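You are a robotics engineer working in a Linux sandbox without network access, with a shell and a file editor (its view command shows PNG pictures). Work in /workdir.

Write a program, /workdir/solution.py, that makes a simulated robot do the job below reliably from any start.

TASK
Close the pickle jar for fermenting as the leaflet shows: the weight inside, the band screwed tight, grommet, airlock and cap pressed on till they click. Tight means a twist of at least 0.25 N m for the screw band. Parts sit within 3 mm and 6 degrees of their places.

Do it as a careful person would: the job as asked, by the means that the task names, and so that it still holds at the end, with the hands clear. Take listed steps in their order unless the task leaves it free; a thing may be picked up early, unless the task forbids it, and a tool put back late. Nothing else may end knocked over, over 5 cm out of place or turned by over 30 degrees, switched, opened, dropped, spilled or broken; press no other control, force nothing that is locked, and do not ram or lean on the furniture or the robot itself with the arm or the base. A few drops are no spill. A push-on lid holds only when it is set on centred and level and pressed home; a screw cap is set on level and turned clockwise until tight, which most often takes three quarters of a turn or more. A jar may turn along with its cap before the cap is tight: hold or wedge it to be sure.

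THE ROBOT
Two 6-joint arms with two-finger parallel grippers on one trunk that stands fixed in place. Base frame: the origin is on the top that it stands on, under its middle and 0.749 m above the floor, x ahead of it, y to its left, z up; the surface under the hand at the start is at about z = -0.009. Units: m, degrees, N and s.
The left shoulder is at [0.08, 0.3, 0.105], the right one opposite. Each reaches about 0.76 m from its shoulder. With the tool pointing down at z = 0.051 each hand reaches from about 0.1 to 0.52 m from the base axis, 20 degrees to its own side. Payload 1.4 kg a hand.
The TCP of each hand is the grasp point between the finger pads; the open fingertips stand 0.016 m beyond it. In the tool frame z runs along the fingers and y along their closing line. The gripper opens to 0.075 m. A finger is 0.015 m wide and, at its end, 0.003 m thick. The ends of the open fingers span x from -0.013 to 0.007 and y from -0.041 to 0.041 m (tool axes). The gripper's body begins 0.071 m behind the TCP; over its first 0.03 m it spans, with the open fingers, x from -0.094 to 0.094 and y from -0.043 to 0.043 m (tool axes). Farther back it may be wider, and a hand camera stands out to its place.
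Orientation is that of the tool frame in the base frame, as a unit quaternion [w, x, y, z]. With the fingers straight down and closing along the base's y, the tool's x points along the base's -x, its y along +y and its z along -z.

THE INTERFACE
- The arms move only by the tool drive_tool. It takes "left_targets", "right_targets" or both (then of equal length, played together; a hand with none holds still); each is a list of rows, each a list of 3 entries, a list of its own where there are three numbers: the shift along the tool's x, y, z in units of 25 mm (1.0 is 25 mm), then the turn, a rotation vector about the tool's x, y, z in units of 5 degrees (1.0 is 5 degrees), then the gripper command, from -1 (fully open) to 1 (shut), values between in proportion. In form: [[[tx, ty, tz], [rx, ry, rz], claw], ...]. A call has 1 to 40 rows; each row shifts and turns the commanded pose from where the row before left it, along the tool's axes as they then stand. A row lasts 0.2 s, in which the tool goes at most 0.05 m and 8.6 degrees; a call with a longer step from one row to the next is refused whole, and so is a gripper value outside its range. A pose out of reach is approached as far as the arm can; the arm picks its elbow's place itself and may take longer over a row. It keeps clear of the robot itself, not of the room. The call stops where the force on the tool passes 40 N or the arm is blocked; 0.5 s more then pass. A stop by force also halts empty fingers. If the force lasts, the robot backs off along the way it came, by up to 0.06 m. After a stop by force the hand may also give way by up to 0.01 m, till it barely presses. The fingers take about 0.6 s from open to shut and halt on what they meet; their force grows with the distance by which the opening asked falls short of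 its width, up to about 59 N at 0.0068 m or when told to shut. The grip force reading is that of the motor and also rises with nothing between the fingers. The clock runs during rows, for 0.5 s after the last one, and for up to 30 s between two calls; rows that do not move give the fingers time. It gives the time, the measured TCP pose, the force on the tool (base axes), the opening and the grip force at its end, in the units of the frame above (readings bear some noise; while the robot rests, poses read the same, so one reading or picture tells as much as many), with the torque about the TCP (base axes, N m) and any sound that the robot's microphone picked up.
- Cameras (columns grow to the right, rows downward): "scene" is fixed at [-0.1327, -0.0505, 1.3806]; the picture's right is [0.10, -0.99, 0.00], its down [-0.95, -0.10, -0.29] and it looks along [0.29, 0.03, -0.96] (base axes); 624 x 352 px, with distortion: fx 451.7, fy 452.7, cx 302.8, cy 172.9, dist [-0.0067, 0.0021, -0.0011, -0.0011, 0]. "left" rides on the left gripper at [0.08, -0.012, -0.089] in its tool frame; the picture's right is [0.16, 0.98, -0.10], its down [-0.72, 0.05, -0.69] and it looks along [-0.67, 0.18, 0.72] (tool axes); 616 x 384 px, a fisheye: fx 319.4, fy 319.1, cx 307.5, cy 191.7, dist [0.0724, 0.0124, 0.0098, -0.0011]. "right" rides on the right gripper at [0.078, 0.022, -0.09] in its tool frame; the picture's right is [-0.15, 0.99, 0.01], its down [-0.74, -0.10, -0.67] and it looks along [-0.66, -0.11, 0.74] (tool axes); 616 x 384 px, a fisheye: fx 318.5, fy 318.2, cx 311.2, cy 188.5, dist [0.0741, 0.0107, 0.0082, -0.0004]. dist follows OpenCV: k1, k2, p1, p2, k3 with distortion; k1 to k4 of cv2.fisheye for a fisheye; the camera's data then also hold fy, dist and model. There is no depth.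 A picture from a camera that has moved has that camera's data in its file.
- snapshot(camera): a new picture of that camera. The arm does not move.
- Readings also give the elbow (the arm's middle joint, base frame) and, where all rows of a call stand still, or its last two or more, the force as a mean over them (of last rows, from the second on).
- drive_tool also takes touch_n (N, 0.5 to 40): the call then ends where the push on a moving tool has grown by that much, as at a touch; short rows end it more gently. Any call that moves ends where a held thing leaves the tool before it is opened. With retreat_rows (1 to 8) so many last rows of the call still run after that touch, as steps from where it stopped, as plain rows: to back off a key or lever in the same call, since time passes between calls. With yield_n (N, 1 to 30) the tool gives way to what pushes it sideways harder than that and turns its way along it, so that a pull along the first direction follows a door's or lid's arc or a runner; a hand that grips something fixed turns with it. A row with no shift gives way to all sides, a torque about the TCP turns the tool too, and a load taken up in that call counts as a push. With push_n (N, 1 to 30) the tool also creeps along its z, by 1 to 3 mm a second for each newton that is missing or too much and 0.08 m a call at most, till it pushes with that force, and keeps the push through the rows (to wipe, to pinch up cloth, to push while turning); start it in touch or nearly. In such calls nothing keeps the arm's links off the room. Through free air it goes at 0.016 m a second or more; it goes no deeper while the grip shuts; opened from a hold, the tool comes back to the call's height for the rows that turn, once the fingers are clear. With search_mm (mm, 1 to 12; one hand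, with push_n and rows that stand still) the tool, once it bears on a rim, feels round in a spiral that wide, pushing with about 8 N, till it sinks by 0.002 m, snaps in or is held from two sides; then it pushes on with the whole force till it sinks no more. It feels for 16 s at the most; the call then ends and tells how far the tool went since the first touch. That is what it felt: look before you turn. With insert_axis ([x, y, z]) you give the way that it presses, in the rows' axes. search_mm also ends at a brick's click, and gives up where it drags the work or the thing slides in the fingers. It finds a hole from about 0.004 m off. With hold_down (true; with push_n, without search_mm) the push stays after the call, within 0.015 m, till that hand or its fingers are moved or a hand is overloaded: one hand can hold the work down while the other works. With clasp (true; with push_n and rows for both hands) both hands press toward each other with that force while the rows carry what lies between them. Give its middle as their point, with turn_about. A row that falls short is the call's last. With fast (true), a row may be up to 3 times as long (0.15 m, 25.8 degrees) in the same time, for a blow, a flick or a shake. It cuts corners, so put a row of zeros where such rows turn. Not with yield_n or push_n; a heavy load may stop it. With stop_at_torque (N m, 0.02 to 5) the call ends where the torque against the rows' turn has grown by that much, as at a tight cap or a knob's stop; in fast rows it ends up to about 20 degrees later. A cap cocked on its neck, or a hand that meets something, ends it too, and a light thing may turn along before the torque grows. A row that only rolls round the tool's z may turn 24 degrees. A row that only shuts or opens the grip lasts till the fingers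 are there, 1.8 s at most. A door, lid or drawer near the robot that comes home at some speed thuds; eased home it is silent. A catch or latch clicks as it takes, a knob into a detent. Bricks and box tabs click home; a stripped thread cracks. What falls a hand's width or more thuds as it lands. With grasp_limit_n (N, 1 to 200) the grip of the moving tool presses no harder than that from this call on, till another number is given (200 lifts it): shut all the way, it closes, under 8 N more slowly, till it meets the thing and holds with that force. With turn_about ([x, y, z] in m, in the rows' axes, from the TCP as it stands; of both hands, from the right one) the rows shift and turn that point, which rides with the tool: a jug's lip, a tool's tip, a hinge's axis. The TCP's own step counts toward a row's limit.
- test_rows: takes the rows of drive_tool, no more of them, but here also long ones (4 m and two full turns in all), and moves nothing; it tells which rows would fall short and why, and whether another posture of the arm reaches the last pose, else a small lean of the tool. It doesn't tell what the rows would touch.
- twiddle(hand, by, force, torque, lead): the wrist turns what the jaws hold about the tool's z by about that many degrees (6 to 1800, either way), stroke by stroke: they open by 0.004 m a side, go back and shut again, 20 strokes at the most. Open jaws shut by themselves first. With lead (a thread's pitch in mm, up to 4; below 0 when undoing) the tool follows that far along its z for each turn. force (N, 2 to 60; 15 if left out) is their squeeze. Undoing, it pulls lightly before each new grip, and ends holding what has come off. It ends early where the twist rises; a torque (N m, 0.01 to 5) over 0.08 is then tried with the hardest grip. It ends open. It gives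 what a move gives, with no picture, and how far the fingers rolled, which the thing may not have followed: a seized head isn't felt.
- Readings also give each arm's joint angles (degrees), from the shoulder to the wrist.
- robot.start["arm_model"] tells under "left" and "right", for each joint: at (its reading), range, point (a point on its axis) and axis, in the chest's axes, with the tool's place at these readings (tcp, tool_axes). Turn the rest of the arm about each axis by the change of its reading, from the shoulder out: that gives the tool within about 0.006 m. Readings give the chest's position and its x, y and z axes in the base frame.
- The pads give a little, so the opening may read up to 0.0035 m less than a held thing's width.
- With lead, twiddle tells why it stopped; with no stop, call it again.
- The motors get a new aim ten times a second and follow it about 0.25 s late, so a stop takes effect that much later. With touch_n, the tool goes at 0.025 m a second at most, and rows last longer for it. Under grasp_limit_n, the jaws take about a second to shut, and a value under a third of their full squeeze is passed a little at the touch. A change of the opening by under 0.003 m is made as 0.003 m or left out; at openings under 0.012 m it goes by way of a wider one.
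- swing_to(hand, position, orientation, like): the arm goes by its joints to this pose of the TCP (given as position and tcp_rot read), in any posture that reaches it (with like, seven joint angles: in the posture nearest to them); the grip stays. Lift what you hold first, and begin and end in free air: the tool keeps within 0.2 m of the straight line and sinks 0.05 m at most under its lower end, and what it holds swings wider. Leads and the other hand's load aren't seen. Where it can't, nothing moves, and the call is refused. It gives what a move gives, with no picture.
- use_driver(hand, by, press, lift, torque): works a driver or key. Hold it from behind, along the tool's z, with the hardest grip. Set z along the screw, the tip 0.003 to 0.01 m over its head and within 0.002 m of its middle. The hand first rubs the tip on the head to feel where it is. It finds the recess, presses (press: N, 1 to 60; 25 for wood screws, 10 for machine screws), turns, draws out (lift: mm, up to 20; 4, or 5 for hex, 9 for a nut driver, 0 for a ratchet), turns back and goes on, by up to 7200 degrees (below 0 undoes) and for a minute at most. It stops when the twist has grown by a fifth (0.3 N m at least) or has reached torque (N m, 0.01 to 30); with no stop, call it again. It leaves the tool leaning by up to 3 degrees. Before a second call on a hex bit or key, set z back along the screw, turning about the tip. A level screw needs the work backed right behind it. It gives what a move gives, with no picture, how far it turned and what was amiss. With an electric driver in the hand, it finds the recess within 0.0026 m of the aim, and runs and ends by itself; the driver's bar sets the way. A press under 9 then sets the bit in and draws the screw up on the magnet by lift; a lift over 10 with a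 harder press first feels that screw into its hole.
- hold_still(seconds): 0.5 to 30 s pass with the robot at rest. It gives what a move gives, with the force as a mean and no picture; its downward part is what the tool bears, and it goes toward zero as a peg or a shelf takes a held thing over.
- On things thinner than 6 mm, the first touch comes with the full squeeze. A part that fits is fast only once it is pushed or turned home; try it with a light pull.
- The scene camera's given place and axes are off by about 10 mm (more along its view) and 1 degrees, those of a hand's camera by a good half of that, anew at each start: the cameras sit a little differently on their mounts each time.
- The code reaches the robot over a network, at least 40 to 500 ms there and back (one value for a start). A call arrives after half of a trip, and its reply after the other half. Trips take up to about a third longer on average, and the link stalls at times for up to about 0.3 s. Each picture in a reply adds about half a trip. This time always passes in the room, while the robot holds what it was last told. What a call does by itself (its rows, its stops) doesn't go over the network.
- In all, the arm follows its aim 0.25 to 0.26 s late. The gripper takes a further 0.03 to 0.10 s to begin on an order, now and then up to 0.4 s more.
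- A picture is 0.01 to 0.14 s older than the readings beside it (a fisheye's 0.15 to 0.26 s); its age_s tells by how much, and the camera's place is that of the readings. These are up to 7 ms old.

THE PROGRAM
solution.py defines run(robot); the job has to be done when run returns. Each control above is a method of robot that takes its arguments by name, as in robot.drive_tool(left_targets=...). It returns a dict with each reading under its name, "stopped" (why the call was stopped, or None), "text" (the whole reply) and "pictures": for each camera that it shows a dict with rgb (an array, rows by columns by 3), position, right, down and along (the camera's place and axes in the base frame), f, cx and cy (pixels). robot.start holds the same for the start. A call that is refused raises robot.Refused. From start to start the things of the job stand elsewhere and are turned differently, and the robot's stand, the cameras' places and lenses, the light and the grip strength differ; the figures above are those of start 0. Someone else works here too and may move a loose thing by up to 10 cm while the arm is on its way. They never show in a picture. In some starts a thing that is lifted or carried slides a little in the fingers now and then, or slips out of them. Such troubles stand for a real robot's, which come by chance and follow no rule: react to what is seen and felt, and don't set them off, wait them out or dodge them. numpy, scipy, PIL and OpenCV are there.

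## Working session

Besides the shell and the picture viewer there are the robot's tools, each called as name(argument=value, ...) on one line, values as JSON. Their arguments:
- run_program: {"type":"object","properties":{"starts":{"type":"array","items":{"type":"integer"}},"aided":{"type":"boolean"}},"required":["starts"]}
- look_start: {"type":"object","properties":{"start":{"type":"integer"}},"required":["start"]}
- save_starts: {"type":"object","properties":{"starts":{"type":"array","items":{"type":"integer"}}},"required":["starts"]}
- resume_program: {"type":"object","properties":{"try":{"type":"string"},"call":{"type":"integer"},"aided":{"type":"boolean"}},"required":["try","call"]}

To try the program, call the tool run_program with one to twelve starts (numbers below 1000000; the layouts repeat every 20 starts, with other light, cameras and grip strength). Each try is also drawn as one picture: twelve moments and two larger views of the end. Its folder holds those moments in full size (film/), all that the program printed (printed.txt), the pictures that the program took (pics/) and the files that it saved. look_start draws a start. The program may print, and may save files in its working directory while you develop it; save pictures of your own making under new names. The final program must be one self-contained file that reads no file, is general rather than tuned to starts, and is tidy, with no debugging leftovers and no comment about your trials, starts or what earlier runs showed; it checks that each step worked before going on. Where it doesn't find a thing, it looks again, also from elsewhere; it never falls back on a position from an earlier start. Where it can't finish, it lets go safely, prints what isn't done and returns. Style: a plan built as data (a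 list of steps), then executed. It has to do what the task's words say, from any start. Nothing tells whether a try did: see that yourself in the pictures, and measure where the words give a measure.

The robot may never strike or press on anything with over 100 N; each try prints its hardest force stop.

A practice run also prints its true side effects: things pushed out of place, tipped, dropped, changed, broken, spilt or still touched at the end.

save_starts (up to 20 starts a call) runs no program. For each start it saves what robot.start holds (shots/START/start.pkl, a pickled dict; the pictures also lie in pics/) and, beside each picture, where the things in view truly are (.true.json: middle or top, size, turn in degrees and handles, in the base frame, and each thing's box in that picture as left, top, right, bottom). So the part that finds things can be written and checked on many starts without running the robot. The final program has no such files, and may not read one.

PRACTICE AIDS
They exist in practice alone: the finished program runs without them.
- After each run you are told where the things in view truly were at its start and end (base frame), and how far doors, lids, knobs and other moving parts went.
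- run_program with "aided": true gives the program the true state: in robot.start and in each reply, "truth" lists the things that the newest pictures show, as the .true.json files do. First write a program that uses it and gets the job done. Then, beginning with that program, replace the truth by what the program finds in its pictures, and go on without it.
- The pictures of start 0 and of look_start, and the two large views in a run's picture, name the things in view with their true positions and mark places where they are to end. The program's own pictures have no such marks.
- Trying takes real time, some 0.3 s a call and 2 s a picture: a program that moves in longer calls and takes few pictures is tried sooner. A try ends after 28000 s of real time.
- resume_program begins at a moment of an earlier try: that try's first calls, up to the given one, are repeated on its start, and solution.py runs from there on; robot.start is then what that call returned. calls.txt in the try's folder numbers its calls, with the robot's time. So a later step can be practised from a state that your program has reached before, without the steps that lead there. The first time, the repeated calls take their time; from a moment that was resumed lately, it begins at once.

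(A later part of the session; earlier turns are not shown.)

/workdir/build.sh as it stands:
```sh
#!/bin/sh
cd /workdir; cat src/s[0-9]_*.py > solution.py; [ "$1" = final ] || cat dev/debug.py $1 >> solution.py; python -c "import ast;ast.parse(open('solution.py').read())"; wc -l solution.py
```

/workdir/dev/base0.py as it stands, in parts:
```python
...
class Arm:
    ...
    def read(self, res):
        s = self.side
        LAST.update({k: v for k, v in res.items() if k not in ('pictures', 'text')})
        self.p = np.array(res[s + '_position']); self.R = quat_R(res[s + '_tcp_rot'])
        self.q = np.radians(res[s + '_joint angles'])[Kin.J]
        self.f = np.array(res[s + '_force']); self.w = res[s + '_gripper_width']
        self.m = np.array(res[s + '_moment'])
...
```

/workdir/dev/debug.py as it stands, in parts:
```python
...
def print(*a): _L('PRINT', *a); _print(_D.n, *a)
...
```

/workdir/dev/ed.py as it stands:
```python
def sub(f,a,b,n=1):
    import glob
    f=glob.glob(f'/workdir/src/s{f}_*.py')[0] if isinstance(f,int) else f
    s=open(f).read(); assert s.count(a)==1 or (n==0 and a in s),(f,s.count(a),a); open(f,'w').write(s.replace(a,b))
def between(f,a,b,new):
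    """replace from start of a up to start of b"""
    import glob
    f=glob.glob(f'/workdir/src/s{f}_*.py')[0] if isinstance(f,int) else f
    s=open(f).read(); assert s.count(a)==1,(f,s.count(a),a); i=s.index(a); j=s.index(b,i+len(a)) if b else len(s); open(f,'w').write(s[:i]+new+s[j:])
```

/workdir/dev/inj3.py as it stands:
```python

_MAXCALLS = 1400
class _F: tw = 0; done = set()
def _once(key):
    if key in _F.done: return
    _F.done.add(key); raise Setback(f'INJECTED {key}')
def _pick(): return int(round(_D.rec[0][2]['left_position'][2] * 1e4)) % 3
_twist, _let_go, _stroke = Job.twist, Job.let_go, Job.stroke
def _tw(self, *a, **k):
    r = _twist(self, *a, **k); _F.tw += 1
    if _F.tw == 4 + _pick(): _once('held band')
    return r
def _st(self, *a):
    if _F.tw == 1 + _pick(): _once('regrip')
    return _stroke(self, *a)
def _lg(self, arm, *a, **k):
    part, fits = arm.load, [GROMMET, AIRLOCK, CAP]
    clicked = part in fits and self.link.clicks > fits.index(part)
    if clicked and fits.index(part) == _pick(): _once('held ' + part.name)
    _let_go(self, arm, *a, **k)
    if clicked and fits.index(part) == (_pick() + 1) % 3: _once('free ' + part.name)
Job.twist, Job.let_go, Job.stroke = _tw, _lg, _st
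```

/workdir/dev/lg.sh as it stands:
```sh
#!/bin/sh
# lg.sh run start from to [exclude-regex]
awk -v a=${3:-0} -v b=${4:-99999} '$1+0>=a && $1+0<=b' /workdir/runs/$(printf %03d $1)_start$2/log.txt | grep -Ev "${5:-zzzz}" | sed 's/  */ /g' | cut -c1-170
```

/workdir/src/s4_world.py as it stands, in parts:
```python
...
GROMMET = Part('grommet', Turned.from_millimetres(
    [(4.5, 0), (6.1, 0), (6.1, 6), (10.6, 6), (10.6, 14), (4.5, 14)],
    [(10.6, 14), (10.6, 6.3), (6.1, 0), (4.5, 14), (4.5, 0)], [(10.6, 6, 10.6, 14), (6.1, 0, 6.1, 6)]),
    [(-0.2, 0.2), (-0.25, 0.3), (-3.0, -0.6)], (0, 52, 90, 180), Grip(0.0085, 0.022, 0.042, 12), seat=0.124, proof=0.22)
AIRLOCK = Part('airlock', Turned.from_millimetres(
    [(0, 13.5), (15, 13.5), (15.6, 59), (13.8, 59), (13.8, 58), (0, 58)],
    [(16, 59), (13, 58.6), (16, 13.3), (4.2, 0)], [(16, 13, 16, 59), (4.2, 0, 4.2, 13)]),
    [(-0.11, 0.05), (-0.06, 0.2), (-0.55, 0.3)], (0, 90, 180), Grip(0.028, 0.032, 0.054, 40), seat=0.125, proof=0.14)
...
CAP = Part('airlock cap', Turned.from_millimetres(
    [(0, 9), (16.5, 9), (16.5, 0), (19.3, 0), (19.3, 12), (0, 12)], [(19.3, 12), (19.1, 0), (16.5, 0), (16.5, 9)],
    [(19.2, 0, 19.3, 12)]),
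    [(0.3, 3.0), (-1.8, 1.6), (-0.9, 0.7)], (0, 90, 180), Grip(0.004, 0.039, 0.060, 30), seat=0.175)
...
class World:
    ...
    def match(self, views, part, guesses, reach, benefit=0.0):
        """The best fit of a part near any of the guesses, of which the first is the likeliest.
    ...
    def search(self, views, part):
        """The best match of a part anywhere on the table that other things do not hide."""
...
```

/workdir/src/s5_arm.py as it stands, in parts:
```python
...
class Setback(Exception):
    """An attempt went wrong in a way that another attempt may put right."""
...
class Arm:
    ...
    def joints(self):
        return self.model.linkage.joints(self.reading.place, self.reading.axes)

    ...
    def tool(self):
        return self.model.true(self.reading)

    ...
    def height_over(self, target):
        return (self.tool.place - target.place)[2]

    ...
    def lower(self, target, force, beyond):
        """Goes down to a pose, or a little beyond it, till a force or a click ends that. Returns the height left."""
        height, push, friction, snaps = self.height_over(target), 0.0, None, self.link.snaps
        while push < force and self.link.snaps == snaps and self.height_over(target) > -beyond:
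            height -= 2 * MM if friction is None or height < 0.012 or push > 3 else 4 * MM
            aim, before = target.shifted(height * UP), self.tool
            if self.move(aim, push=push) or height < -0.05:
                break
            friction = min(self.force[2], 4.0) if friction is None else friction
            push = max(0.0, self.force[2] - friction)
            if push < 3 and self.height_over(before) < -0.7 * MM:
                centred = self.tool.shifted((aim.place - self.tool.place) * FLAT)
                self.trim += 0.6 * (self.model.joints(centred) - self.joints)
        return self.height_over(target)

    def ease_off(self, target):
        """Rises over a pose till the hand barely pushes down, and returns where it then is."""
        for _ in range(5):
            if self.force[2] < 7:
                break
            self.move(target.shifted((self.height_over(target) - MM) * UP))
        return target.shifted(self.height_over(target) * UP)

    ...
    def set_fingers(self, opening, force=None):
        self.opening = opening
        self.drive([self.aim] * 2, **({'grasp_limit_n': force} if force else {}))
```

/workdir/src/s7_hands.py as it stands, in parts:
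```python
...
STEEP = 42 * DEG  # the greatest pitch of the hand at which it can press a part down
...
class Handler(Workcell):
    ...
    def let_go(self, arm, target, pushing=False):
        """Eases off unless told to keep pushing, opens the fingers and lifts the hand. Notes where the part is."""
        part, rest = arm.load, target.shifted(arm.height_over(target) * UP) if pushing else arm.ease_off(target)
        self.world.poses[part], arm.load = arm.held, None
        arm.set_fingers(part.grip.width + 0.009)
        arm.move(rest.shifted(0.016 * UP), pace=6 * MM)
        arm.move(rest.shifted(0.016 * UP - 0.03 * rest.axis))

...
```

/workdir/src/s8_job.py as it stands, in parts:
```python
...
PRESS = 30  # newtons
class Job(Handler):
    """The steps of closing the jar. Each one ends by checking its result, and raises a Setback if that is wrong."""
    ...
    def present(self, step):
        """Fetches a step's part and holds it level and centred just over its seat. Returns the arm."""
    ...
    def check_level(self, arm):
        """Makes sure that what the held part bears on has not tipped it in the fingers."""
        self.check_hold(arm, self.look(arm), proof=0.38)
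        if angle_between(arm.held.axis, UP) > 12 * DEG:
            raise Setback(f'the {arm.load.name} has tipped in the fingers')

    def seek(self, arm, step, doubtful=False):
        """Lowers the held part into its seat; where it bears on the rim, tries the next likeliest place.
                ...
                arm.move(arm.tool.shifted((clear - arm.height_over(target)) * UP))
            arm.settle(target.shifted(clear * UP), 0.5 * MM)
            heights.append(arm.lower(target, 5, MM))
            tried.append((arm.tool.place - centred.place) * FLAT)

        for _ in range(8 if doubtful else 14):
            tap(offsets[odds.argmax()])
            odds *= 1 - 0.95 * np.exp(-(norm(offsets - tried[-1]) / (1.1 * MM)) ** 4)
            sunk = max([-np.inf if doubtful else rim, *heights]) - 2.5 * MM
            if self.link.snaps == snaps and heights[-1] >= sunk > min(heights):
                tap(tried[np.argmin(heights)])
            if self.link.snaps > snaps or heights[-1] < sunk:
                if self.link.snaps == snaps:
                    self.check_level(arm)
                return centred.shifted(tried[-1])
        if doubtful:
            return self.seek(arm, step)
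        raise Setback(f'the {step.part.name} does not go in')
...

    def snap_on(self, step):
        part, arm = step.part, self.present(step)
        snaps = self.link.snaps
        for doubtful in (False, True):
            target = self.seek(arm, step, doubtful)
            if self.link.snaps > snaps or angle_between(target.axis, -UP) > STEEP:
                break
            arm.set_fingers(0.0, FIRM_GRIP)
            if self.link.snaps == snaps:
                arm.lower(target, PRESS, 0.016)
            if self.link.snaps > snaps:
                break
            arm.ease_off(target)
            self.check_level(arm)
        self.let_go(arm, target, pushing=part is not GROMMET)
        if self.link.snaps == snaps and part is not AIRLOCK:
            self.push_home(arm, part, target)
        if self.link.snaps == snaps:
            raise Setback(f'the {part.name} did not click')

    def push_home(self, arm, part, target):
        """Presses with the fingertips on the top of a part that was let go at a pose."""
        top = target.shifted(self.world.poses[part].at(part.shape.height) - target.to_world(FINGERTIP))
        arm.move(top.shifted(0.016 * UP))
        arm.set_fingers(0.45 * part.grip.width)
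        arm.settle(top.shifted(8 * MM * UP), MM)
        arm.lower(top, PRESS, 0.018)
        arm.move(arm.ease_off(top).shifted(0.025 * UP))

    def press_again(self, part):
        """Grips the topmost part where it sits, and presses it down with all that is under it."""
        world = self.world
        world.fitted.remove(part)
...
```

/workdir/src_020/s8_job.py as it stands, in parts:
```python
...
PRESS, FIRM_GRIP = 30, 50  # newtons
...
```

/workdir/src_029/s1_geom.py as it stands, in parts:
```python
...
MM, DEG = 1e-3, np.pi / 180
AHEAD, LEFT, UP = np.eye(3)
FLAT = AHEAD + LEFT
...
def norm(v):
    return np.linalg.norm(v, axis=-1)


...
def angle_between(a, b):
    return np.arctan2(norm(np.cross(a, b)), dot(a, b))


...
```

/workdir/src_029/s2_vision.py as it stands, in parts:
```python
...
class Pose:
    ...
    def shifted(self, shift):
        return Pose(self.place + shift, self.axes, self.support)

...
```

```bash
cd /workdir/dev && ./lg.sh 32 216 566 590 'head pan, tilt.: \[[-0-9., ]*\]}|sight |blend' | cut -c1-150; echo; grep -n "stopped'\|heard" ../runs/032_start213/log.txt | cut -c1-200 | tail -22
```

```text
 566 hold airlock cap (-1.4 -0.2 1.2) ax(-21.6 0.3)
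 567 r n2 (270 40 203) e(-4.2 1.8 0.1) F(1 0 4) Mz0.00 w38.2 me(-0.7 -0.1 1.3) t0.2 T(0 1 1) t2
 567 lower (30, 0.016)
 568 r n3 (270 40 203) e(-4.6 0.5 0.9) F(2 2 7) Mz-0.01 w38.2 me(-0.6 -0.2 1.1) t0.1 T(0 0 1) t2
 569 r n3 (270 40 203) e(-2.8 4.0 2.6) F(2 2 10) Mz0.03 w38.2 me(-0.9 0.1 0.6) t0.8 T(0 0 1) t1
 570 ! drive_tool {'heard': 'snap'}
 570 r n3 (270 40 202) e(-0.2 7.0 3.9) F(0 0 10) Mz-0.02 w38.2 me(-0.2 -0.1 -0.5) t0.6 T(0 0 0) t1
 570 LOWERED -0.3 T(0 0 0) t1
 570 PRINT Setback: INJECTED held airlock cap.
 570 recover
 571 ! drive_tool {'heard': 'pop'}
 571 r n7 (272 42 215) e(-3.0 2.2 -1.6) F(-2 -2 -2) Mz0.02 w38.2 me(1.4 1.7 12.8) t1.0 T(1 2 12) t0
 572 r n4 (272 42 232) e(-2.7 3.0 -2.4) F(-1 -2 -3) Mz0.04 w38.2 me(1.4 2.2 29.9) t2.9 T(1 3 30) t2
 572 present
 573 r n3 (266 42 235) e(-3.5 2.4 -1.2) F(0 -0 -1) Mz0.03 w38.2 me(-4.0 2.3 32.9) t3.2 T(-3 2 33) t2
 574 hold airlock cap (-1.3 -0.4 1.4) ax(-21.3 0.4)
 574 SEAT airlock cap own mid(-3.3 2.4 32.1) t3.5 T(-3 2 33) t2
 575 r n3 (267 41 224) e(-2.9 1.8 -1.3) F(-1 -1 -1) Mz-0.02 w38.2 me(-3.2 1.7 21.7) t2.0 T(-4 2 22) t1
 576 l n3 (150 163 282) e(0.5 0.5 0.8) F(1 0 2) Mz0.02 w75.0 T(-4 2 22) t1
 576 watch left True q(-66 128 -83 -6 13 -14) d0.31
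 577 r n3 (267 43 218) e(-3.0 3.0 -0.9) F(-2 -4 -4) Mz0.00 w38.2 me(-3.3 3.1 16.1) t1.2 T(-4 3 16) t1
 578 r n3 (270 40 219) e(-2.3 3.1 -1.3) F(-1 -1 -2) Mz0.01 w38.2 me(0.0 0.6 16.5) t1.1 T(-2 1 16) t1
 579 hold airlock cap (-1.4 -0.3 1.6) ax(-21.2 0.3)
 579 SEAT airlock cap own mid(-1.7 1.5 15.6) t1.2 T(-2 1 16) t1
 580 SEAT airlock cap side mid(-0.4 0.0 18.2) t1.2 T(-2 1 16) t1
 581 r n3 (270 40 219) e(-3.5 3.5 -1.3) F(-1 -1 -1) Mz0.00 w38.2 me(-1.2 1.0 16.5) t1.2 T(-1 1 16) t1
 582 r n3 (272 38 219) e(-2.5 2.4 -1.8) F(-1 -1 -2) Mz-0.02 w38.2 me(0.7 -1.0 16.4) t1.0 T(1 -1 16) t1
 583 r n3 (272 39 220) e(-2.5 2.4 -1.2) F(-2 -4 -4) Mz0.02 w38.2 me(0.2 -0.2 17.6) t1.3 T(1 -1 18) t0
 584 hold airlock cap (-1.4 -0.3 1.7) ax(-21.2 0.3)
 584 SEAT airlock cap own mid(0.6 -0.0 16.9) t1.3 T(1 -1 18) t0
 585 SEAT airlock cap side mid(0.8 -2.0 18.1) t1.3 T(1 -1 18) t0
 585 PRESENTED airlock cap r p23 me(-0.0 -0.6 18.2) T(1 -1 18) t0
 586 r n3 (272 40 215) e(-2.7 3.2 -0.4) F(-0 0 0) Mz0.00 w38.2 me(-0.1 0.6 13.3) t0.1 T(1 0 13) t2
 587 r n3 (271 39 212) e(-3.5 2.3 -2.3) F(3 5 3) Mz0.01 w38.2 me(-0.8 -0.8 10.2) t0.5 T(1 -1 10) t2
 588 r n3 (272 40 216) e(-2.9 3.0 -0.1) F(-2 -3 -3) Mz0.01 w38.2 me(0.5 0.5 13.9) t0.3 T(2 0 13) t1
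 589 r n3 (271 39 213) e(-3.6 2.1 -1.7) F(3 4 3) Mz-0.01 w38.2 me(-0.7 -0.9 10.6) t0.4 T(1 -1 10) t2
 590 r n3 (271 39 213) e(-3.8 1.6 -2.1) F(3 4 3) Mz0.00 w38.2 me(-0.5 -1.0 10.8) t0.2 T(1 -1 10) t2

330: 228     ! drive_tool {'stopped': 'stopped in row 5 (left hand): the held thing left the tool; the commanded pose is now the measured one'}
640: 448   ! drive_tool {'stopped': 'stopped in row 10 (right hand): the torque grew by the amount asked; the commanded pose is now the measured one'}
854: 593   ! drive_tool {'heard': 'snap'}
933: 640   ! drive_tool {'heard': 'snap'}
1095: 741   ! drive_tool {'heard': 'snap'}
1100: 742   ! drive_tool {'heard': 'pop'}
1246: 853    ! drive_tool {'stopped': 'stopped in row 3 (right hand): the force on the tool passed its limit at 40 N (the readings are from after the stop); the commanded pose is now the measured one'
1553:1084    ! drive_tool {'stopped': 'stopped in row 3 (right hand): the force on the tool passed its limit at 40 N (the readings are from after the stop); the commanded pose is now the measured one'
1719:1210    ! drive_tool {'stopped': 'stopped in row 3 (right hand): the force on the tool passed its limit at 196 N (the readings are from after the stop); the commanded pose is now the measured one
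1722:1211   ! drive_tool {'heard': 'thud, thud, thud, thud'}
1755:1247    ! drive_tool {'stopped': 'stopped in row 22 (right hand): the force on the tool passed its limit at 40 N (the readings are from after the stop); the commanded pose is now the measured one
```

```bash
cd /workdir/dev && ./lg.sh 32 218 232 246 'head pan, tilt.: \[[-0-9., ]*\]}|blend' | cut -c1-150; echo; ./lg.sh 32 213 212 232 'head pan, tilt.: \[[-0-9., ]*\]}|blend' | cut -c1-150; echo; ./lg.sh 32 262 326 346 'head pan, tilt.: \[[-0-9., ]*\]}|blend' | cut -c1-150;
```

```text
 232 l n3 (248 -84 172) e(-1.0 0.5 -0.6) F(-2 3 -2) Mz0.04 w60.8 me(0.3 0.2 21.4) t0.2 T(-1 1 23) t0 y33/-129
 232 lower (5, 0.001)
 233 l n3 (248 -84 170) e(-0.9 0.2 -0.9) F(3 -5 3) Mz-0.03 w60.8 me(0.4 -0.1 19.5) t0.1 T(-1 1 20) t0 y33/-129
 234 l n3 (247 -84 167) e(-1.0 0.0 0.2) F(3 -5 6) Mz0.01 w60.8 me(0.0 -0.3 16.6) t0.4 T(-1 1 18) t0 y33/-129
 235 l n3 (247 -84 166) e(0.1 -1.7 1.8) F(1 -1 4) Mz0.02 w60.8 me(0.2 -0.0 15.9) t0.6 T(-1 1 17) t1 y33/-129
 236 l n3 (247 -84 166) e(-0.6 -0.8 3.3) F(-1 2 3) Mz-0.04 w60.8 me(-0.0 -0.2 15.5) t0.6 T(-1 1 17) t1 y33/-129
 237 l n3 (247 -84 165) e(-1.3 -0.0 4.3) F(1 -1 9) Mz-0.05 w60.8 me(-0.3 -0.3 14.7) t0.8 T(-1 1 17) t2 y33/-129
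 237 LOWERED 7.6 T(-1 1 17) t2 y33/-129
 238 sight check_hold ['l'] r31 s0.54 d(-0.2 -0.2 1.2) ax(-0.8 1.8) sd(0.5 0.8 1.2)
 238 hold screw band (0.6 -0.1 0.3) ax(-16.6 0.2)
 238 twist
 239 l n9 (249 -83 158) e(1.5 -3.1 0.6) F(-2 3 -2) Mz0.06 w60.8 me(0.4 0.7 8.7) t1.4 T(0 1 9) t6 y13/-129
 240 l n2 (248 -81 159) e(0.3 -1.6 1.3) F(-2 3 -2) Mz0.00 w74.9 T(-4 0 10) t22 y7/-129
 241 sight regrip_band ['l'] r31 s0.14 d(-2.6 -1.6 -3.2) ax(1.2 0.1) sd(0.3 1.0 1.2)
 241 PRINT Setback: the band is not where it was.
 241 recover
 242 l n6 (248 -83 174) e(-0.9 -1.2 0.4) F(-0 0 -0) Mz-0.02 w74.9 T(-4 0 10) t22 y7/-129
 243 l n4 (247 -81 192) e(-1.5 0.3 -0.3) F(1 -1 -0) Mz-0.01 w74.9 T(-4 0 10) t22 y7/-129
 243 grip left cost 3.8 q(-63 64 -51 8 0 -2) pitch 22
 243 grip right cost 1.5 q(49 87 -79 5 -1 2) pitch 10
 244 l n35 (209 460 275) e(-1.9 -2.1 -0.2) F(0 1 3) Mz-0.05 w74.9 T(-4 0 10) t22 y7/-129
 245 r n22 (243 -91 203) e(0.6 1.7 0.8) F(-2 -2 -3) Mz-0.01 w74.9 T(-4 0 10) t22 y7/-129
 246 note screw band True s0.57 (246 -86 145) t21.2 T(-4 0 10) t22 y7/-129
 246 grip right cost 5.1 q(63 92 -86 10 -21 -2) pitch 10
 246 grip left cost 3.9 q(-70 77 -72 28 17 -1) pitch 18
 246 grip right cost 2.4 q(63 92 -86 10 -21 -2) pitch 10

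 212 r n17 (39 -663 345) e(2.5 -0.4 2.4) F(-0 3 -4) Mz0.03 w74.6 T(147 208 12) t0
 213 l n19 (153 211 73) e(0.3 1.0 -0.6) F(2 -1 0) Mz-0.01 w74.6 T(147 208 12) t0
 214 note vented lid True s0.81 (132 212 13) t0.8 T(147 208 12) t0
 214 weigh 7.5 -> (132.4 211.7 8.0)
 214 grip left cost 5.0 q(-26 92 -122 13 -10 -25) pitch 20
 215 l n6 (138 214 39) e(-1.1 1.9 0.8) F(-0 0 1) Mz-0.02 w74.6 T(147 208 12) t0
 216 l n3 (138 212 38) e(-1.6 2.1 0.5) F(-2 2 0) Mz-0.02 w74.6 T(147 208 12) t0
 216 lower (4, 0.005)
 217 l n3 (136 212 36) e(-1.0 2.0 0.5) F(3 -0 -0) Mz-0.04 w74.6 T(147 208 12) t0
 218 l n3 (136 212 34) e(-0.9 2.5 0.8) F(0 1 1) Mz-0.04 w74.6 T(147 208 12) t0
 219 l n3 (138 211 30) e(-1.8 1.7 0.5) F(1 0 0) Mz-0.03 w74.6 T(147 208 12) t0
 220 l n3 (136 212 29) e(-1.0 2.2 -0.2) F(0 -0 1) Mz-0.03 w74.6 T(147 208 12) t0
 221 l n3 (137 211 27) e(-2.3 1.5 1.0) F(-0 1 3) Mz-0.11 w74.6 T(147 208 12) t0
 222 l n3 (138 211 26) e(-5.8 2.9 5.4) F(4 -1 11) Mz-0.15 w74.6 T(147 208 12) t0
 222 LOWERED 0.5 
 222 weigh 8.5 -> (132.3 211.7 8.5)
 223 l n6 (136 212 30) e(0.3 2.2 -1.1) F(1 -1 -1) Mz0.01 w74.6 T(147 208 12) t0
 224 l n3 (135 212 30) e(-0.4 2.5 -1.6) F(1 -0 -1) Mz-0.03 w74.6 T(147 208 12) t0
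 225 l n3 (137 211 32) e(0.3 2.1 -1.0) F(-1 0 -1) Mz0.00 w74.6 T(147 208 12) t0
 226 l n2 (136 211 32) e(-0.3 2.2 -0.6) F(0 0 -0) Mz-0.01 w53.1 T(147 208 12) t0
 227 l n2 (136 211 32) e(-0.3 2.2 -0.6) F(0 -0 0) Mz-0.02 w53.1 T(147 208 12) t0
 228 ! drive_tool {'stopped': 'stopped in row 5 (left hand): the held thing left the tool; the commanded pose is now the measured one'}
 228 PRINT Setback: the vented lid slipped out of the fingers.
 228 recover
 229 l n2 (137 210 47) e(-0.1 0.0 0.0) F(0 -0 0) Mz-0.03 w35.3 T(148 204 12) t0
 229 present
 229 find
 232 take
 232 grip left cost inf q(-39 118 -132 8 -21 112) pitch 22
 232 grip right cost 15.2 q(75 35 -33 10 36 -81) pitch 38
 232 rearrange
 232 take
 232 grip left cost 5.9 q(-40 77 -112 7 -5 -9) pitch 30
 232 grip right cost 7.8 q(72 40 -45 16 18 102) pitch 20

 326 l n3 (258 69 145) e(-0.2 0.6 1.0) F(-1 2 9) Mz0.03 w60.8 me(-7.0 5.3 -1.6) t0.4 T(0 -1 1) t0 y-92/-11
 327 l n3 (258 69 145) e(-0.2 0.7 1.0) F(-1 3 9) Mz-0.01 w60.8 me(-7.0 5.4 -1.6) t0.4 T(0 0 1) t0 y-92/-11
 328 l n2 (258 69 146) e(-0.2 0.7 1.8) F(-0 1 -0) Mz-0.01 w69.8 T(0 0 1) t0 y-92/-11
 329 l n5 (259 69 159) e(0.7 -0.2 -1.6) F(-2 2 -2) Mz0.02 w69.8 T(0 0 1) t0 y-92/-11
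 330 l n5 (254 69 187) e(0.8 -0.6 -3.0) F(-1 2 -2) Mz-0.03 w69.8 T(0 0 1) t0 y-92/-11
 330 inspect
 332 l n9 (234 87 210) e(-0.1 1.2 -0.0) F(1 -1 2) Mz0.05 w74.9 T(0 0 1) t0 y-92/-11
 332 watch left True q(-50 94 -75 0 1 -4) d0.19
 333 sight views_of_top ['l'] r31 s0.64 d(0.6 -2.3 1.2) ax(0.1 -0.0) sd(1.0 0.7 1.5)
 333 sight inspect ['l'] r31 s0.66 d(-0.0 0.0 0.1) ax(0.2 -0.0) sd(1.0 0.7 1.5)
 333 like 0.83
 334 r n22 (153 -91 235) e(0.7 -2.9 0.7) F(-0 -0 0) Mz0.04 w74.9 T(0 0 1) t0 y-92/-11
 334 watch right True q(69 123 -96 16 -5 8) d0.33
 335 sight views_of_top ['r'] r31 s0.56 d(8.8 10.9 -1.7) ax(0.1 0.1) sd(1.7 2.6 1.4)
 335 sight inspect ['r'] r31 s0.55 d(-1.8 -2.8 1.2) ax(0.7 0.4) sd(1.8 2.7 1.5)
 335 like 0.76
 335 INSPECT screw band True me(-0.0 -0.4 0.5) t0.4 T(0 0 1) t0 y-92/-11
 335 === press the grommet into the lid t=639.2
 335 present
 335 take
 335 grip left cost 8.1 q(-63 43 -51 40 -7 11) pitch 32
 335 grip right cost 5.2 q(21 91 -115 34 16 -59) pitch 16
 336 l n22 (211 452 270) e(-0.3 -0.3 0.2) F(1 1 1) Mz-0.01 w74.9 T(304 -195 2) t0
 337 r n14 (301 -217 65) e(1.7 -3.0 1.2) F(0 -0 2) Mz-0.02 w42.1 T(304 -195 2) t0
 338 note grommet True s0.47 (301 -193 -1) t1.5 T(304 -195 2) t0
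 338 weigh -5.8 -> (300.4 -194.8 -6.2)
 338 grip right cost 7.2 q(22 90 -115 34 15 -57) pitch 16
 339 r n6 (302 -202 29) e(2.7 -1.9 0.8) F(-2 -1 0) Mz0.03 w42.1 T(304 -195 2) t0
 340 r n3 (300 -199 28) e(2.9 -1.0 0.7) F(3 0 1) Mz0.01 w42.1 T(304 -195 2) t0
 341 r n4 (300 -197 20) e(2.6 -1.0 0.7) F(-0 -1 2) Mz0.04 w42.1 T(304 -195 2) t0
 342 r n3 (300 -197 20) e(2.6 -1.0 0.7) F(0 -1 2) Mz0.03 w42.1 T(304 -195 2) t0
 343 r n2 (301 -198 20) e(2.7 -2.2 0.2) F(0 -0 0) Mz0.00 w0.0 T(304 -195 2) t0
 344 r n2 (301 -198 20) e(2.7 -2.2 0.2) F(0 -0 -0) Mz0.00 w0.0 T(304 -195 2) t0
 344 PRINT Setback: the fingers did not close on the grommet.
 344 recover
 345 r n5 (302 -199 32) e(3.5 -2.5 -0.9) F(-0 1 -2) Mz-0.04 w0.0 T(304 -195 2) t0
 346 r n4 (301 -199 51) e(2.6 -1.9 -0.6) F(0 0 -2) Mz-0.01 w0.0 T(304 -195 2) t0
 346 present
 346 take
 346 grip left cost 11.5 q(-62 42 -49 37 -11 18) pitch 30
 346 grip right cost 9.0 q(22 90 -115 34 15 -57) pitch 16
```

```bash
cd /workdir/dev && ./lg.sh 32 213 1180 1212 'head pan, tilt.: \[[-0-9., ]*\]}|blend' | cut -c1-150; cat > t35.py <<'EOF'
import re,glob,collections,numpy as np
S=collections.defaultdict(list)
for d in sorted(glob.glob('/workdir/runs/0[23]*_start*')):
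    if int(d.split('/')[-1][:3])<22 or not glob.glob(d+'/log.txt'): continue
    part=None; L=open(d+'/log.txt').read().split('\n'); kind=None
    for l in L:
        if 'INJECTED held' in l and 'band' not in l: break
        m=re.match(r' *(\d+) +PRESENTED (.*) ([lr]) p',l)
        if m: part=m[2]
        if 'let_go' in l or '===' in l or 'PRINT' in l: part=None
        if ' lower (' in l: kind=l.split('lower ')[1]
        m=re.search(r'LOWERED (\S+) T\((\S+) (\S+) (\S+)\) t(\d+)',l)
        if m and part and kind.startswith('(5,'): S[part].append((float(m[1]),float(m[4])))
for p,v in S.items():
    v=np.array(v); print(p)
    for z in sorted(set(v[:,1])):
        x=v[v[:,1]==z,0]; print(f'   true {z:.0f}: n{len(x)} {x.min():.1f} {np.median(x):.1f} {x.max():.1f}',end=';')
    print()
EOF
python t35.py
```

```text
1180 r n3 (285 -130 187) e(6.1 4.4 9.2) F(-1 -1 21) Mz0.04 w38.0 me(-0.1 0.6 -3.1) t1.0 T(0 0 0) t0
1181 r n3 (285 -131 186) e(5.6 3.3 9.6) F(-1 -1 23) Mz-0.01 w38.0 me(-0.1 -0.1 -4.5) t0.8 T(0 0 0) t0
1182 r n3 (284 -131 185) e(5.3 3.6 10.7) F(-1 -0 27) Mz0.00 w38.0 me(-1.0 -0.2 -5.6) t0.9 T(0 0 0) t0
1183 r n3 (284 -131 184) e(6.5 4.5 12.7) F(-0 -1 32) Mz-0.03 w38.0 me(-0.9 -0.2 -6.0) t1.5 T(0 0 0) t0
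1184 r n3 (285 -131 183) e(8.6 5.2 14.2) F(-4 -3 31) Mz-0.01 w38.0 me(-0.4 -0.6 -6.6) t1.5 T(0 0 0) t0
1185 r n3 (284 -131 183) e(8.3 5.1 16.0) F(-2 -1 39) Mz-0.02 w38.0 me(-0.5 -0.6 -6.9) t1.7 T(0 0 0) t0
1185 LOWERED -7.0 T(0 0 0) t0
1186 r n4 (287 -130 188) e(2.5 -0.5 7.4) F(-3 -2 19) Mz0.00 w38.0 me(2.1 0.2 -1.7) t1.3 T(1 1 0) t1
1187 r n3 (287 -129 190) e(2.8 0.9 3.8) F(-1 -1 9) Mz0.02 w38.0 me(2.2 1.4 0.1) t0.8 T(2 1 0) t2
1188 r n3 (288 -129 191) e(3.3 0.9 2.4) F(-3 -1 2) Mz-0.01 w38.0 me(2.7 1.4 0.6) t0.5 T(2 1 0) t3
1189 sight check_hold ['r'] r19 s0.65 d(0.6 0.3 -0.4) ax(0.4 0.2) sd(1.4 0.8 1.6)
1189 hold airlock cap (0.1 -0.3 0.5) ax(-15.2 -0.0)
1189 let_go
1190 r n2 (286 -130 190) e(1.9 -0.4 1.3) F(1 1 2) Mz0.01 w47.9 T(0 0 0) t0
1191 r n5 (286 -131 207) e(1.2 -1.1 0.7) F(-2 -2 -3) Mz-0.03 w47.9 T(0 0 0) t0
1192 r n5 (280 -135 234) e(1.7 -0.4 -1.3) F(0 0 -1) Mz-0.01 w47.9 T(0 0 0) t0
1192 push_home
1193 r n5 (289 -127 214) e(-1.4 -0.8 0.1) F(-2 -2 -2) Mz0.02 w47.9 T(0 0 0) t0
1194 r n2 (290 -127 213) e(-0.1 -1.0 -0.5) F(0 0 -0) Mz-0.04 w17.8 T(0 0 0) t0
1195 r n3 (290 -127 205) e(-0.0 -1.1 -0.2) F(3 2 2) Mz0.00 w17.8 T(0 0 0) t0
1196 r n3 (291 -127 206) e(-0.7 -1.5 0.1) F(-2 -1 -2) Mz-0.02 w17.8 T(0 0 0) t0
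1197 r n3 (291 -126 206) e(-1.1 -1.1 -0.3) F(2 2 2) Mz-0.03 w17.8 T(0 0 0) t0
1197 lower (30, 0.018)
1198 r n3 (292 -126 203) e(-0.4 -0.9 -0.6) F(2 2 2) Mz-0.03 w17.8 T(0 0 0) t0
1199 r n3 (291 -126 201) e(-1.0 -0.6 -0.5) F(3 2 2) Mz0.00 w17.8 T(0 0 0) t0
1200 r n3 (292 -127 200) e(-0.6 -1.2 0.7) F(2 1 5) Mz-0.01 w17.8 T(1 0 0) t0
1201 r n3 (292 -126 199) e(0.7 -0.2 2.1) F(-1 -1 7) Mz0.04 w17.8 T(1 0 0) t1
1202 r n3 (292 -126 199) e(1.0 0.2 3.9) F(1 1 13) Mz-0.02 w17.8 T(1 0 0) t1
1203 r n3 (291 -126 198) e(2.4 2.0 5.9) F(-0 -0 16) Mz0.04 w17.8 T(1 0 0) t1
1204 r n3 (291 -126 198) e(2.9 3.0 7.9) F(0 -0 19) Mz0.00 w17.8 T(1 0 0) t1
1205 r n3 (292 -126 197) e(4.6 3.7 9.0) F(-1 -1 21) Mz-0.05 w17.8 T(1 1 0) t1
1206 r n3 (292 -126 196) e(5.2 3.7 9.8) F(-1 -0 22) Mz-0.03 w17.8 T(2 1 0) t2
1207 r n3 (297 -122 195) e(11.2 8.3 11.5) F(-1 -0 22) Mz0.02 w17.8 T(8 5 1) t10
1208 r n3 (298 -121 193) e(11.9 9.4 12.1) F(-1 -0 22) Mz0.01 w17.8 T(9 6 1) t13
1209 r n3 (301 -118 191) e(14.6 12.4 12.6) F(-0 -0 23) Mz0.00 w17.8 T(13 9 0) t18
1210 ! drive_tool {'stopped': 'stopped in row 3 (right hand): the force on the tool passed its limit at 196 N (the readings are from after the stop); 
1210 r n3 (319 -109 194) e(0.0 0.0 0.0) F(2 -2 35) Mz-0.01 w17.8 T(-263 -1528 447) t52
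1210 LOWERED -4.2 
1211 ! drive_tool {'heard': 'thud, thud, thud, thud'}
1211 r n5 (290 -128 194) e(-1.6 -1.3 1.2) F(-2 -2 -2) Mz-0.02 w17.8 T(-468 112 -741) t3
1212 r n5 (291 -128 220) e(-1.0 -1.3 1.1) F(-2 -2 -3) Mz0.00 w17.8 T(-467 112 -742) t0
1212 PRINT Setback: the airlock cap did not click.
1212 recover
1212 present
1212 take
1212 grip left cost 6.1 q(-60 66 -53 26 -2 -2) pitch 38
1212 grip right cost 2.0 q(38 89 -74 4 -1 0) pitch 14
glass weight
   true -1: n10 -2.2 -1.4 -0.6;   true 1: n41 -2.3 -1.3 0.4;   true 2: n15 -2.6 -0.6 1.5;   true 3: n1 -1.3 -1.3 -1.3;   true 19: n1 15.5 15.5 15.5;   true 24: n1 21.7 21.7 21.7;   true 25: n1 25.2 25.2 25.2;   true 26: n2 23.2 23.6 24.0;
sealing ring
   true 0: n27 -2.8 -1.6 -0.2;   true 1: n21 -3.2 -2.2 2.0;   true 2: n14 -3.0 -1.9 -1.1;   true 3: n10 -2.5 -1.2 5.4;   true 4: n10 0.8 2.7 5.9;   true 5: n10 2.9 5.9 7.3;
vented lid
   true -1: n4 -1.5 -1.3 -1.1;   true -0: n11 -2.3 -1.2 -0.8;   true 1: n28 -1.8 -1.1 0.3;   true 2: n19 -1.1 -0.1 2.1;   true 3: n6 -0.0 0.6 1.6;   true 6: n1 -1.1 -1.1 -1.1;
screw band
   true 6: n1 0.4 0.4 0.4;   true 7: n61 -1.4 -0.4 2.9;   true 8: n6 -1.7 -0.7 1.0;   true 10: n1 1.0 1.0 1.0;   true 14: n1 6.8 6.8 6.8;   true 17: n4 7.6 10.1 10.9;   true 18: n4 8.9 9.7 10.2;
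grommet
   true 0: n1 -1.6 -1.6 -1.6;   true 1: n64 -1.5 -0.3 1.3;   true 2: n4 -1.9 -0.7 0.7;   true 3: n1 -3.0 -3.0 -3.0;   true 4: n4 2.4 2.5 2.5;   true 5: n14 1.0 4.0 4.9;   true 6: n18 0.7 1.4 6.0;   true 7: n1 0.7 0.7 0.7;
airlock
   true 1: n14 -0.6 0.2 2.0;   true 2: n52 -1.2 0.5 1.9;   true 3: n1 2.7 2.7 2.7;   true 4: n3 4.3 4.5 5.9;   true 5: n1 6.4 6.4 6.4;   true 9: n2 10.1 10.6 11.0;   true 10: n1 11.9 11.9 11.9;   true 11: n4 13.7 13.9 14.1;   true 12: n5 9.9 13.7 13.8;   true 13: n11 14.0 14.4 15.7;
airlock float
   true 18: n2 -4.1 -3.9 -3.8;   true 19: n5 -3.9 -2.3 -1.6;   true 20: n23 -3.3 -2.5 -1.2;   true 21: n22 -3.2 -1.8 -1.0;   true 22: n10 -2.0 -1.2 -1.0;   true 23: n1 -1.4 -1.4 -1.4;
airlock cap
   true 1: n54 -1.1 0.2 2.1;   true 2: n7 -2.0 -0.1 1.0;   true 3: n1 1.3 1.3 1.3;   true 4: n1 2.4 2.4 2.4;
```

```bash
cd /workdir/dev && cat > t36.py <<'EOF'
import re,glob,collections,numpy as np
S=[]
for d in sorted(glob.glob('/workdir/runs/0[23]*_start*')):
    if int(d.split('/')[-1][:3])<22 or not glob.glob(d+'/log.txt'): continue
    L=open(d+'/log.txt').read().split('\n'); cur=None; last=None; step=''
    for l in L:
        if '===' in l: step=l.split()[4]
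        m=re.match(r' *(\d+) +[lr] n\d+ \((\S+) (\S+) (\S+)\) e.*F\((\S+) (\S+) (\S+)\)',l)
        if m:
            last=np.array([float(m[i]) for i in(2,3,4,7)])
            if cur is not None: cur.append(last)
        if ' lower (' in l: kind=l.split('lower ')[1]; cur=[last]; snap=False
        if "'snap'" in l: snap=True
        if 'LOWERED' in l and cur is not None:
            c=np.array(cur); dev=np.hypot(*(c[:,:2]-c[0,:2]).T); S.append((dev.max(),kind,snap,step,d.split('/')[-1],l.split()[0],c[dev.argmax(),3],' '.join(l.split()[2:]))); cur=None
for k in sorted(set(s[1] for s in S)):
    v=np.array([s[0] for s in S if s[1]==k]); print(k,len(v),np.percentile(v,[50,90,99,100]).round(1))
for s in sorted(S,reverse=True)[:22]: print('%.1f'%s[0],*s[1:])
EOF
python t36.py
```

```text
Traceback (most recent call last):
  File "/workdir/dev/t36.py", line 7, in <module>
    if '===' in l: step=l.split()[4]
                        ~~~~~~~~~^^^
IndexError: list index out of range
```

```bash
cd /workdir/dev && sed -i "s/step=l.split()\[4\]/step=(l.split()+['']*3)[4]/" t36.py && python t36.py
```

```text
(10, 0.006) 66 [1.4 4.9 8.8 9.4]
(3, 0.006) 125 [1.4 2.9 5.3 5.7]
(30, 0.016) 228 [1.4 2.9 4.5 7.3]
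(30, 0.018) 13 [ 2.2  9.  30.  32.8]
(4, 0.005) 432 [ 3.2  5.1  7.  12.5]
(5, 0.001) 692 [1.4 2.2 3.2 4.2]
(6, 0.006) 18 [2.2 3.2 4.1 4.2]
32.8 (30, 0.018) False cap 032_start213 1210 35.0 -4.2
12.5 (4, 0.005) False float 031_start219 436 1.0 1.3
10.0 (30, 0.018) False cap 032_start216 1284 28.0 -23.9
9.4 (10, 0.006) False jar 027_start115 98 17.0 2.3 T(279 49 70) t0
8.5 (4, 0.005) False float 027_start83 438 1.0 1.1
8.5 (10, 0.006) False jar 027_start96 45 16.0 3.9 T(257 35 73) t5
8.2 (4, 0.005) False float 024_start95 475 6.0 20.6
7.6 (4, 0.005) False lid 028_start123 364 1.0 1.5
7.3 (30, 0.016) True cap 027_start88 630 14.0 -3.5 T(0 0 1) t0
7.2 (10, 0.006) False jar 022_start72 65 10.0 0.9 T(273 -6 74) t0
7.2 (10, 0.006) False jar 022_start61 58 13.0 4.2 T(238 62 71) t1
7.1 (4, 0.005) False  022_start79 33 8.0 24.6
7.0 (4, 0.005) False band 024_start87 228 1.0 0.5
6.7 (4, 0.005) False float 032_start262 527 2.0 2.5
6.4 (4, 0.005) False float 027_start81 539 1.0 2.8
6.4 (4, 0.005) False float 024_start95 441 7.0 25.2
6.4 (4, 0.005) False cap 028_start128 626 1.0 2.4
6.4 (4, 0.005) False  022_start61 33 11.0 25.0
6.4 (10, 0.006) False jar 027_start98 137 13.0 3.9 T(256 153 75) t1
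6.3 (4, 0.005) False float 027_start115 557 0.0 0.6
6.1 (4, 0.005) False grommet 032_start262 387 1.0 1.6
6.1 (4, 0.005) False float 032_start216 481 -0.0 1.4
```

```bash
cd /workdir/dev && cat > e.py <<'EOF'
from ed import *
sub(5,'''        """Goes down to a pose, or a little beyond it, till a force or a click ends that. Returns the height left."""''',
'''        """Goes down to a pose or a bit beyond, till a force, a click or a skid ends that. Returns the height left."""''')
sub(5,'''            push = max(0.0, self.force[2] - friction)
            if push < 3 and self.height_over(before) < -0.7 * MM:
                centred = self.tool.shifted((aim.place - self.tool.place) * FLAT)
                self.trim += 0.6 * (self.model.joints(centred) - self.joints)
''','''            push, skid = max(0.0, self.force[2] - friction), (self.tool.place - aim.place) * FLAT
            if push > 15 and norm(skid) > 6 * MM:
                break
            if push < 3 and self.height_over(before) < -0.7 * MM:
                self.trim += 0.6 * (self.model.joints(self.tool.shifted(-skid)) - self.joints)
''')
sub(8,'''*heights]) - 2.5 * MM
''','''*heights]) - max(2.5 * MM, 0.45 * rim * (not doubtful))
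''')
between(8,'''    def snap_on(self, step):''','''    def push_home(''','''    def snap_on(self, step):
        part, arm = step.part, self.present(step)
        snaps = self.link.snaps
        try:
            target = self.press_held(arm, step)
        except Setback:
            if self.link.snaps == snaps or not arm.load:
                raise
            target = arm.tool
        self.let_go(arm, target, pushing=part is not GROMMET)
        if self.link.snaps == snaps and part is not AIRLOCK:
            self.push_home(arm, part, target)
        if self.link.snaps == snaps:
            raise Setback(f'the {part.name} did not click')

    def press_held(self, arm, step):
        """Finds the held part's seat and presses it in, if the hand is upright enough. Returns the pose aimed for."""
        snaps = self.link.snaps
        for doubtful in (False, True):
            target = self.seek(arm, step, doubtful)
            if self.link.snaps > snaps or angle_between(target.axis, -UP) > STEEP:
                break
            arm.set_fingers(0.0, FIRM_GRIP)
            if self.link.snaps == snaps:
                arm.lower(target, PRESS, 0.016)
            if self.link.snaps > snaps:
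                break
            arm.ease_off(target)
            self.check_level(arm)
        return target

''')
EOF
python e.py && grep -n "sunk" ../src/s8_job.py
```

```text
159:            sunk = max([-np.inf if doubtful else rim, *heights]) - max(2.5 * MM, 0.45 * rim * (not doubtful))
160:            if self.link.snaps == snaps and heights[-1] >= sunk > min(heights):
162:            if self.link.snaps > snaps or heights[-1] < sunk:
```

```bash
cd /workdir/dev && cat > e.py <<'EOF'
from ed import *
sub(8,'max(2.5 * MM, 0.45 * rim * (not doubtful))','max(2.5 * MM, 0.45 * rim)')
EOF
python e.py; grep -n "def press_held\|def lift\|skid" ../src/*.py | cut -c1-140
python - <<'EOF'
s=open('/workdir/dev/inj3.py').read()
s=s.replace("    if clicked and fits.index(part) == _pick(): _once('held ' + part.name)\n","")
s+='''_ph = Job.press_held
def _p(self, arm, step):
    r = _ph(self, arm, step)
    if [GROMMET, AIRLOCK, CAP].index(step.part) == _pick(): _once('held ' + step.part.name)
    return r
Job.press_held = _p
'''
open('/workdir/dev/inj3.py','w').write(s)
EOF
cd .. && ./build.sh dev/inj3.py && awk 'length>120' src/*.py; python /tmp/unused.py 2>&1 | tail -3
```

```text
../src/s5_arm.py:203:        """Goes down to a pose or a bit beyond, till a force, a click or a skid ends that. Returns the height left."""
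../src/s5_arm.py:211:            push, skid = max(0.0, self.force[2] - friction), (self.tool.place - aim.place) * FLAT
../src/s5_arm.py:212:            if push > 15 and norm(skid) > 6 * MM:
../src/s5_arm.py:215:                self.trim += 0.6 * (self.model.joints(self.tool.shifted(-skid)) - self.joints)
../src/s7_hands.py:174:    def lift(self, arm):
../src/s8_job.py:213:    def press_held(self, arm, step):
2361 solution.py
arg _sight tilt
arg edges view
undefined []
```

run_program(starts=[216,213,278,273], aided=true)

```text
start 216: the program ran to its end; ended at 954 s after 575 calls; force stops 0; side effects: none; picture: runs/033_start216/film.png
truly, at the start (base frame, m): pickle jar middle [0.388, 0.034, 0.07], turned -152.0 degrees; glass weight middle [0.218, -0.044, 0.019], turned -93.0 degrees; sealing ring middle [0.19, 0.22, 0.012], turned -41.0 degrees; vented lid middle [0.4, 0.151, 0.012], turned 84.0 degrees; airlock float middle [0.278, 0.106, 0.023], turned 92.0 degrees; screw band middle [0.305, 0.305, 0.014], turned -94.0 degrees; grommet middle [0.259, -0.177, 0.015], turned -66.0 degrees; airlock middle [0.408, -0.055, 0.041], turned -79.0 degrees; airlock cap middle [0.431, -0.222, -0.001], turned -17.0 degrees; pickling board middle [0.336, 0.053, 0.009], turned -79.0 degrees; pickling leaflet middle [0.639, -0.077, 0.126], turned -79.0 degrees
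truly, at the end (base frame, m): pickle jar middle [0.287, 0.006, 0.07], turned -179.0 degrees; glass weight middle [0.289, 0.006, 0.117], turned -102.0 degrees; vented lid middle [0.287, 0.007, 0.133], turned 43.0 degrees; screw band middle [0.287, 0.006, 0.131], turned -11.0 degrees; grommet middle [0.287, 0.007, 0.139], turned -42.0 degrees; airlock middle [0.287, 0.007, 0.163], turned -141.0 degrees; airlock cap middle [0.287, 0.007, 0.189], turned 19.0 degrees; vinegar cruet middle [0.373, -0.756, 0.065], turned -43.0 degrees; rack upright middle [0.192, 0.84, 0.065], turned -79.0 degrees
265 Setback: INJECTED regrip.
320 Setback: INJECTED held band.
420 Setback: INJECTED free grommet.
575 The jar is closed.

start 213: the program ran to its end; ended at 1234 s after 676 calls; force stops 0; side effects: none; picture: runs/033_start213/film.png
truly, at the start (base frame, m): pickle jar middle [0.285, 0.157, 0.069], turned -104.0 degrees; glass weight middle [0.2, 0.036, 0.019], turned -171.0 degrees; sealing ring middle [0.368, 0.146, 0.011], turned -179.0 degrees; vented lid middle [0.147, 0.208, 0.012], turned -129.0 degrees; airlock float middle [0.2, -0.115, 0.007], turned 45.0 degrees; screw band middle [0.314, 0.378, 0.017], turned 154.0 degrees; grommet middle [0.38, 0.284, 0.014], turned 178.0 degrees; airlock middle [0.333, 0.045, 0.041], turned -90.0 degrees; airlock cap middle [0.391, -0.01, 0.013], turned 144.0 degrees; pickling board middle [0.282, 0.165, 0.008], turned -90.0 degrees; pickling leaflet middle [0.565, -0.044, 0.125], turned -88.0 degrees; vinegar cruet middle [0.208, -0.631, 0.064], turned -87.0 degrees; cruet stand middle [0.326, -0.684, 0.007], turned -87.0 degrees
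truly, at the end (base frame, m): pickle jar middle [0.298, -0.127, 0.054], turned -137.0 degrees; glass weight middle [0.299, -0.127, 0.102], turned 153.0 degrees; vented lid middle [0.298, -0.127, 0.117], turned 57.0 degrees; screw band middle [0.298, -0.127, 0.115], turned -120.0 degrees; grommet middle [0.298, -0.127, 0.123], turned 115.0 degrees; airlock middle [0.298, -0.127, 0.147], turned -103.0 degrees; airlock cap middle [0.298, -0.127, 0.173], turned 160.0 degrees; vinegar cruet middle [0.208, -0.631, 0.064], turned -87.0 degrees; cruet stand middle [0.326, -0.684, 0.007], turned -87.0 degrees; pickling board middle [0.282, 0.165, 0.008], turned -90.0 degrees
162 Setback: the sealing ring is not in its place.
173 Setback: the sealing ring slipped out of the fingers.
326 Setback: INJECTED regrip.
366 Setback: INJECTED held band.
534 Setback: INJECTED free grommet.
676 The jar is closed.

start 278: the program ran to its end; ended at 385 s after 171 calls; force stops 0; side effects: none; picture: runs/033_start278/film.png
truly, at the start (base frame, m): pickle jar middle [0.446, 0.125, 0.075], turned -87.0 degrees; glass weight middle [0.275, 0.292, 0.024], turned -139.0 degrees; sealing ring middle [0.281, 0.023, 0.017], turned 162.0 degrees; vented lid middle [0.385, 0.015, 0.017], turned 160.0 degrees; airlock float middle [0.439, 0.05, 0.028], turned 122.0 degrees; screw band middle [0.363, 0.288, 0.023], turned 97.0 degrees; grommet middle [0.272, 0.09, 0.02], turned -118.0 degrees; airlock middle [0.384, -0.061, 0.046], turned -93.0 degrees; airlock cap middle [0.356, -0.172, 0.019], turned -7.0 degrees; pickling leaflet middle [0.588, -0.209, 0.131], turned -96.0 degrees; pickling board middle [0.34, 0.061, 0.014], turned -93.0 degrees
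truly, at the end (base frame, m): pickle jar middle [0.39, 0.16, 0.075], turned -90.0 degrees; glass weight middle [0.275, 0.292, 0.024], turned -139.0 degrees; sealing ring middle [0.281, 0.022, 0.017], turned 162.0 degrees; vented lid middle [0.385, 0.015, 0.017], turned 160.0 degrees; airlock float middle [0.439, 0.05, 0.028], turned 122.0 degrees; screw band middle [0.363, 0.288, 0.023], turned 97.0 degrees; grommet middle [0.272, 0.09, 0.02], turned -118.0 degrees; airlock middle [0.384, -0.061, 0.046], turned -93.0 degrees; airlock cap middle [0.357, -0.172, 0.019], turned -7.0 degrees; vinegar cruet middle [0.122, -0.735, 0.07], turned -97.0 degrees; cruet stand middle [0.229, -0.809, 0.013], turned -97.0 degrees
52 Setback: the hand met something on its way.
70 Setback: the jar is nowhere to be seen.
85 Setback: the jar is nowhere to be seen.
100 Setback: the jar is nowhere to be seen.
115 Setback: the jar is nowhere to be seen.
130 Setback: the jar is nowhere to be seen.
145 Setback: the jar is nowhere to be seen.
160 Setback: the jar is nowhere to be seen.
171 Not done: stand the jar where both hands reach it; lay the weight into the jar; lay the sealing ring on the rim; lay the lid on the ring; screw the band tight; press the grommet into the lid; press the airlock into the grommet; put the float into the airlock; press the cap on the airlock

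start 273: the program ran to its end; ended at 1792 s after 1116 calls; force stops 1, the hardest at 88 N; side effects: none; picture: runs/033_start273/film.png
truly, at the start (base frame, m): pickle jar middle [0.285, 0.157, 0.069], turned -104.0 degrees; glass weight middle [0.2, 0.036, 0.019], turned -171.0 degrees; sealing ring middle [0.368, 0.146, 0.011], turned -179.0 degrees; vented lid middle [0.147, 0.208, 0.012], turned -129.0 degrees; airlock float middle [0.2, -0.115, 0.007], turned 45.0 degrees; screw band middle [0.314, 0.378, 0.017], turned 154.0 degrees; grommet middle [0.38, 0.284, 0.014], turned 178.0 degrees; airlock middle [0.333, 0.045, 0.041], turned -90.0 degrees; airlock cap middle [0.391, -0.01, 0.013], turned 144.0 degrees; pickling board middle [0.282, 0.165, 0.008], turned -90.0 degrees; pickling leaflet middle [0.565, -0.044, 0.125], turned -88.0 degrees; vinegar cruet middle [0.208, -0.631, 0.064], turned -87.0 degrees; cruet stand middle [0.326, -0.684, 0.007], turned -87.0 degrees
truly, at the end (base frame, m): pickle jar middle [0.297, -0.13, 0.054], turned -141.0 degrees; glass weight middle [0.298, -0.129, 0.102], turned 154.0 degrees; vented lid middle [0.297, -0.13, 0.117], turned 54.0 degrees; screw band middle [0.297, -0.13, 0.115], turned -118.0 degrees; grommet middle [0.297, -0.13, 0.123], turned -108.0 degrees; airlock middle [0.297, -0.13, 0.147], turned -105.0 degrees; airlock cap middle [0.297, -0.13, 0.173], turned 151.0 degrees; vinegar cruet middle [0.208, -0.631, 0.064], turned -87.0 degrees; cruet stand middle [0.326, -0.684, 0.007], turned -87.0 degrees; pickling board middle [0.282, 0.165, 0.008], turned -90.0 degrees
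202 Setback: the sealing ring is not in its place.
215 Setback: the sealing ring slipped out of the fingers.
231 Setback: the sealing ring slipped out of the fingers.
406 Setback: INJECTED regrip.
449 Setback: INJECTED held band.
703 Setback: INJECTED held grommet.
891 Setback: the grommet did not click.
907 Setback: the hand does not come to rest where it should.
1022 Setback: INJECTED free airlock.
1116 The jar is closed.
```

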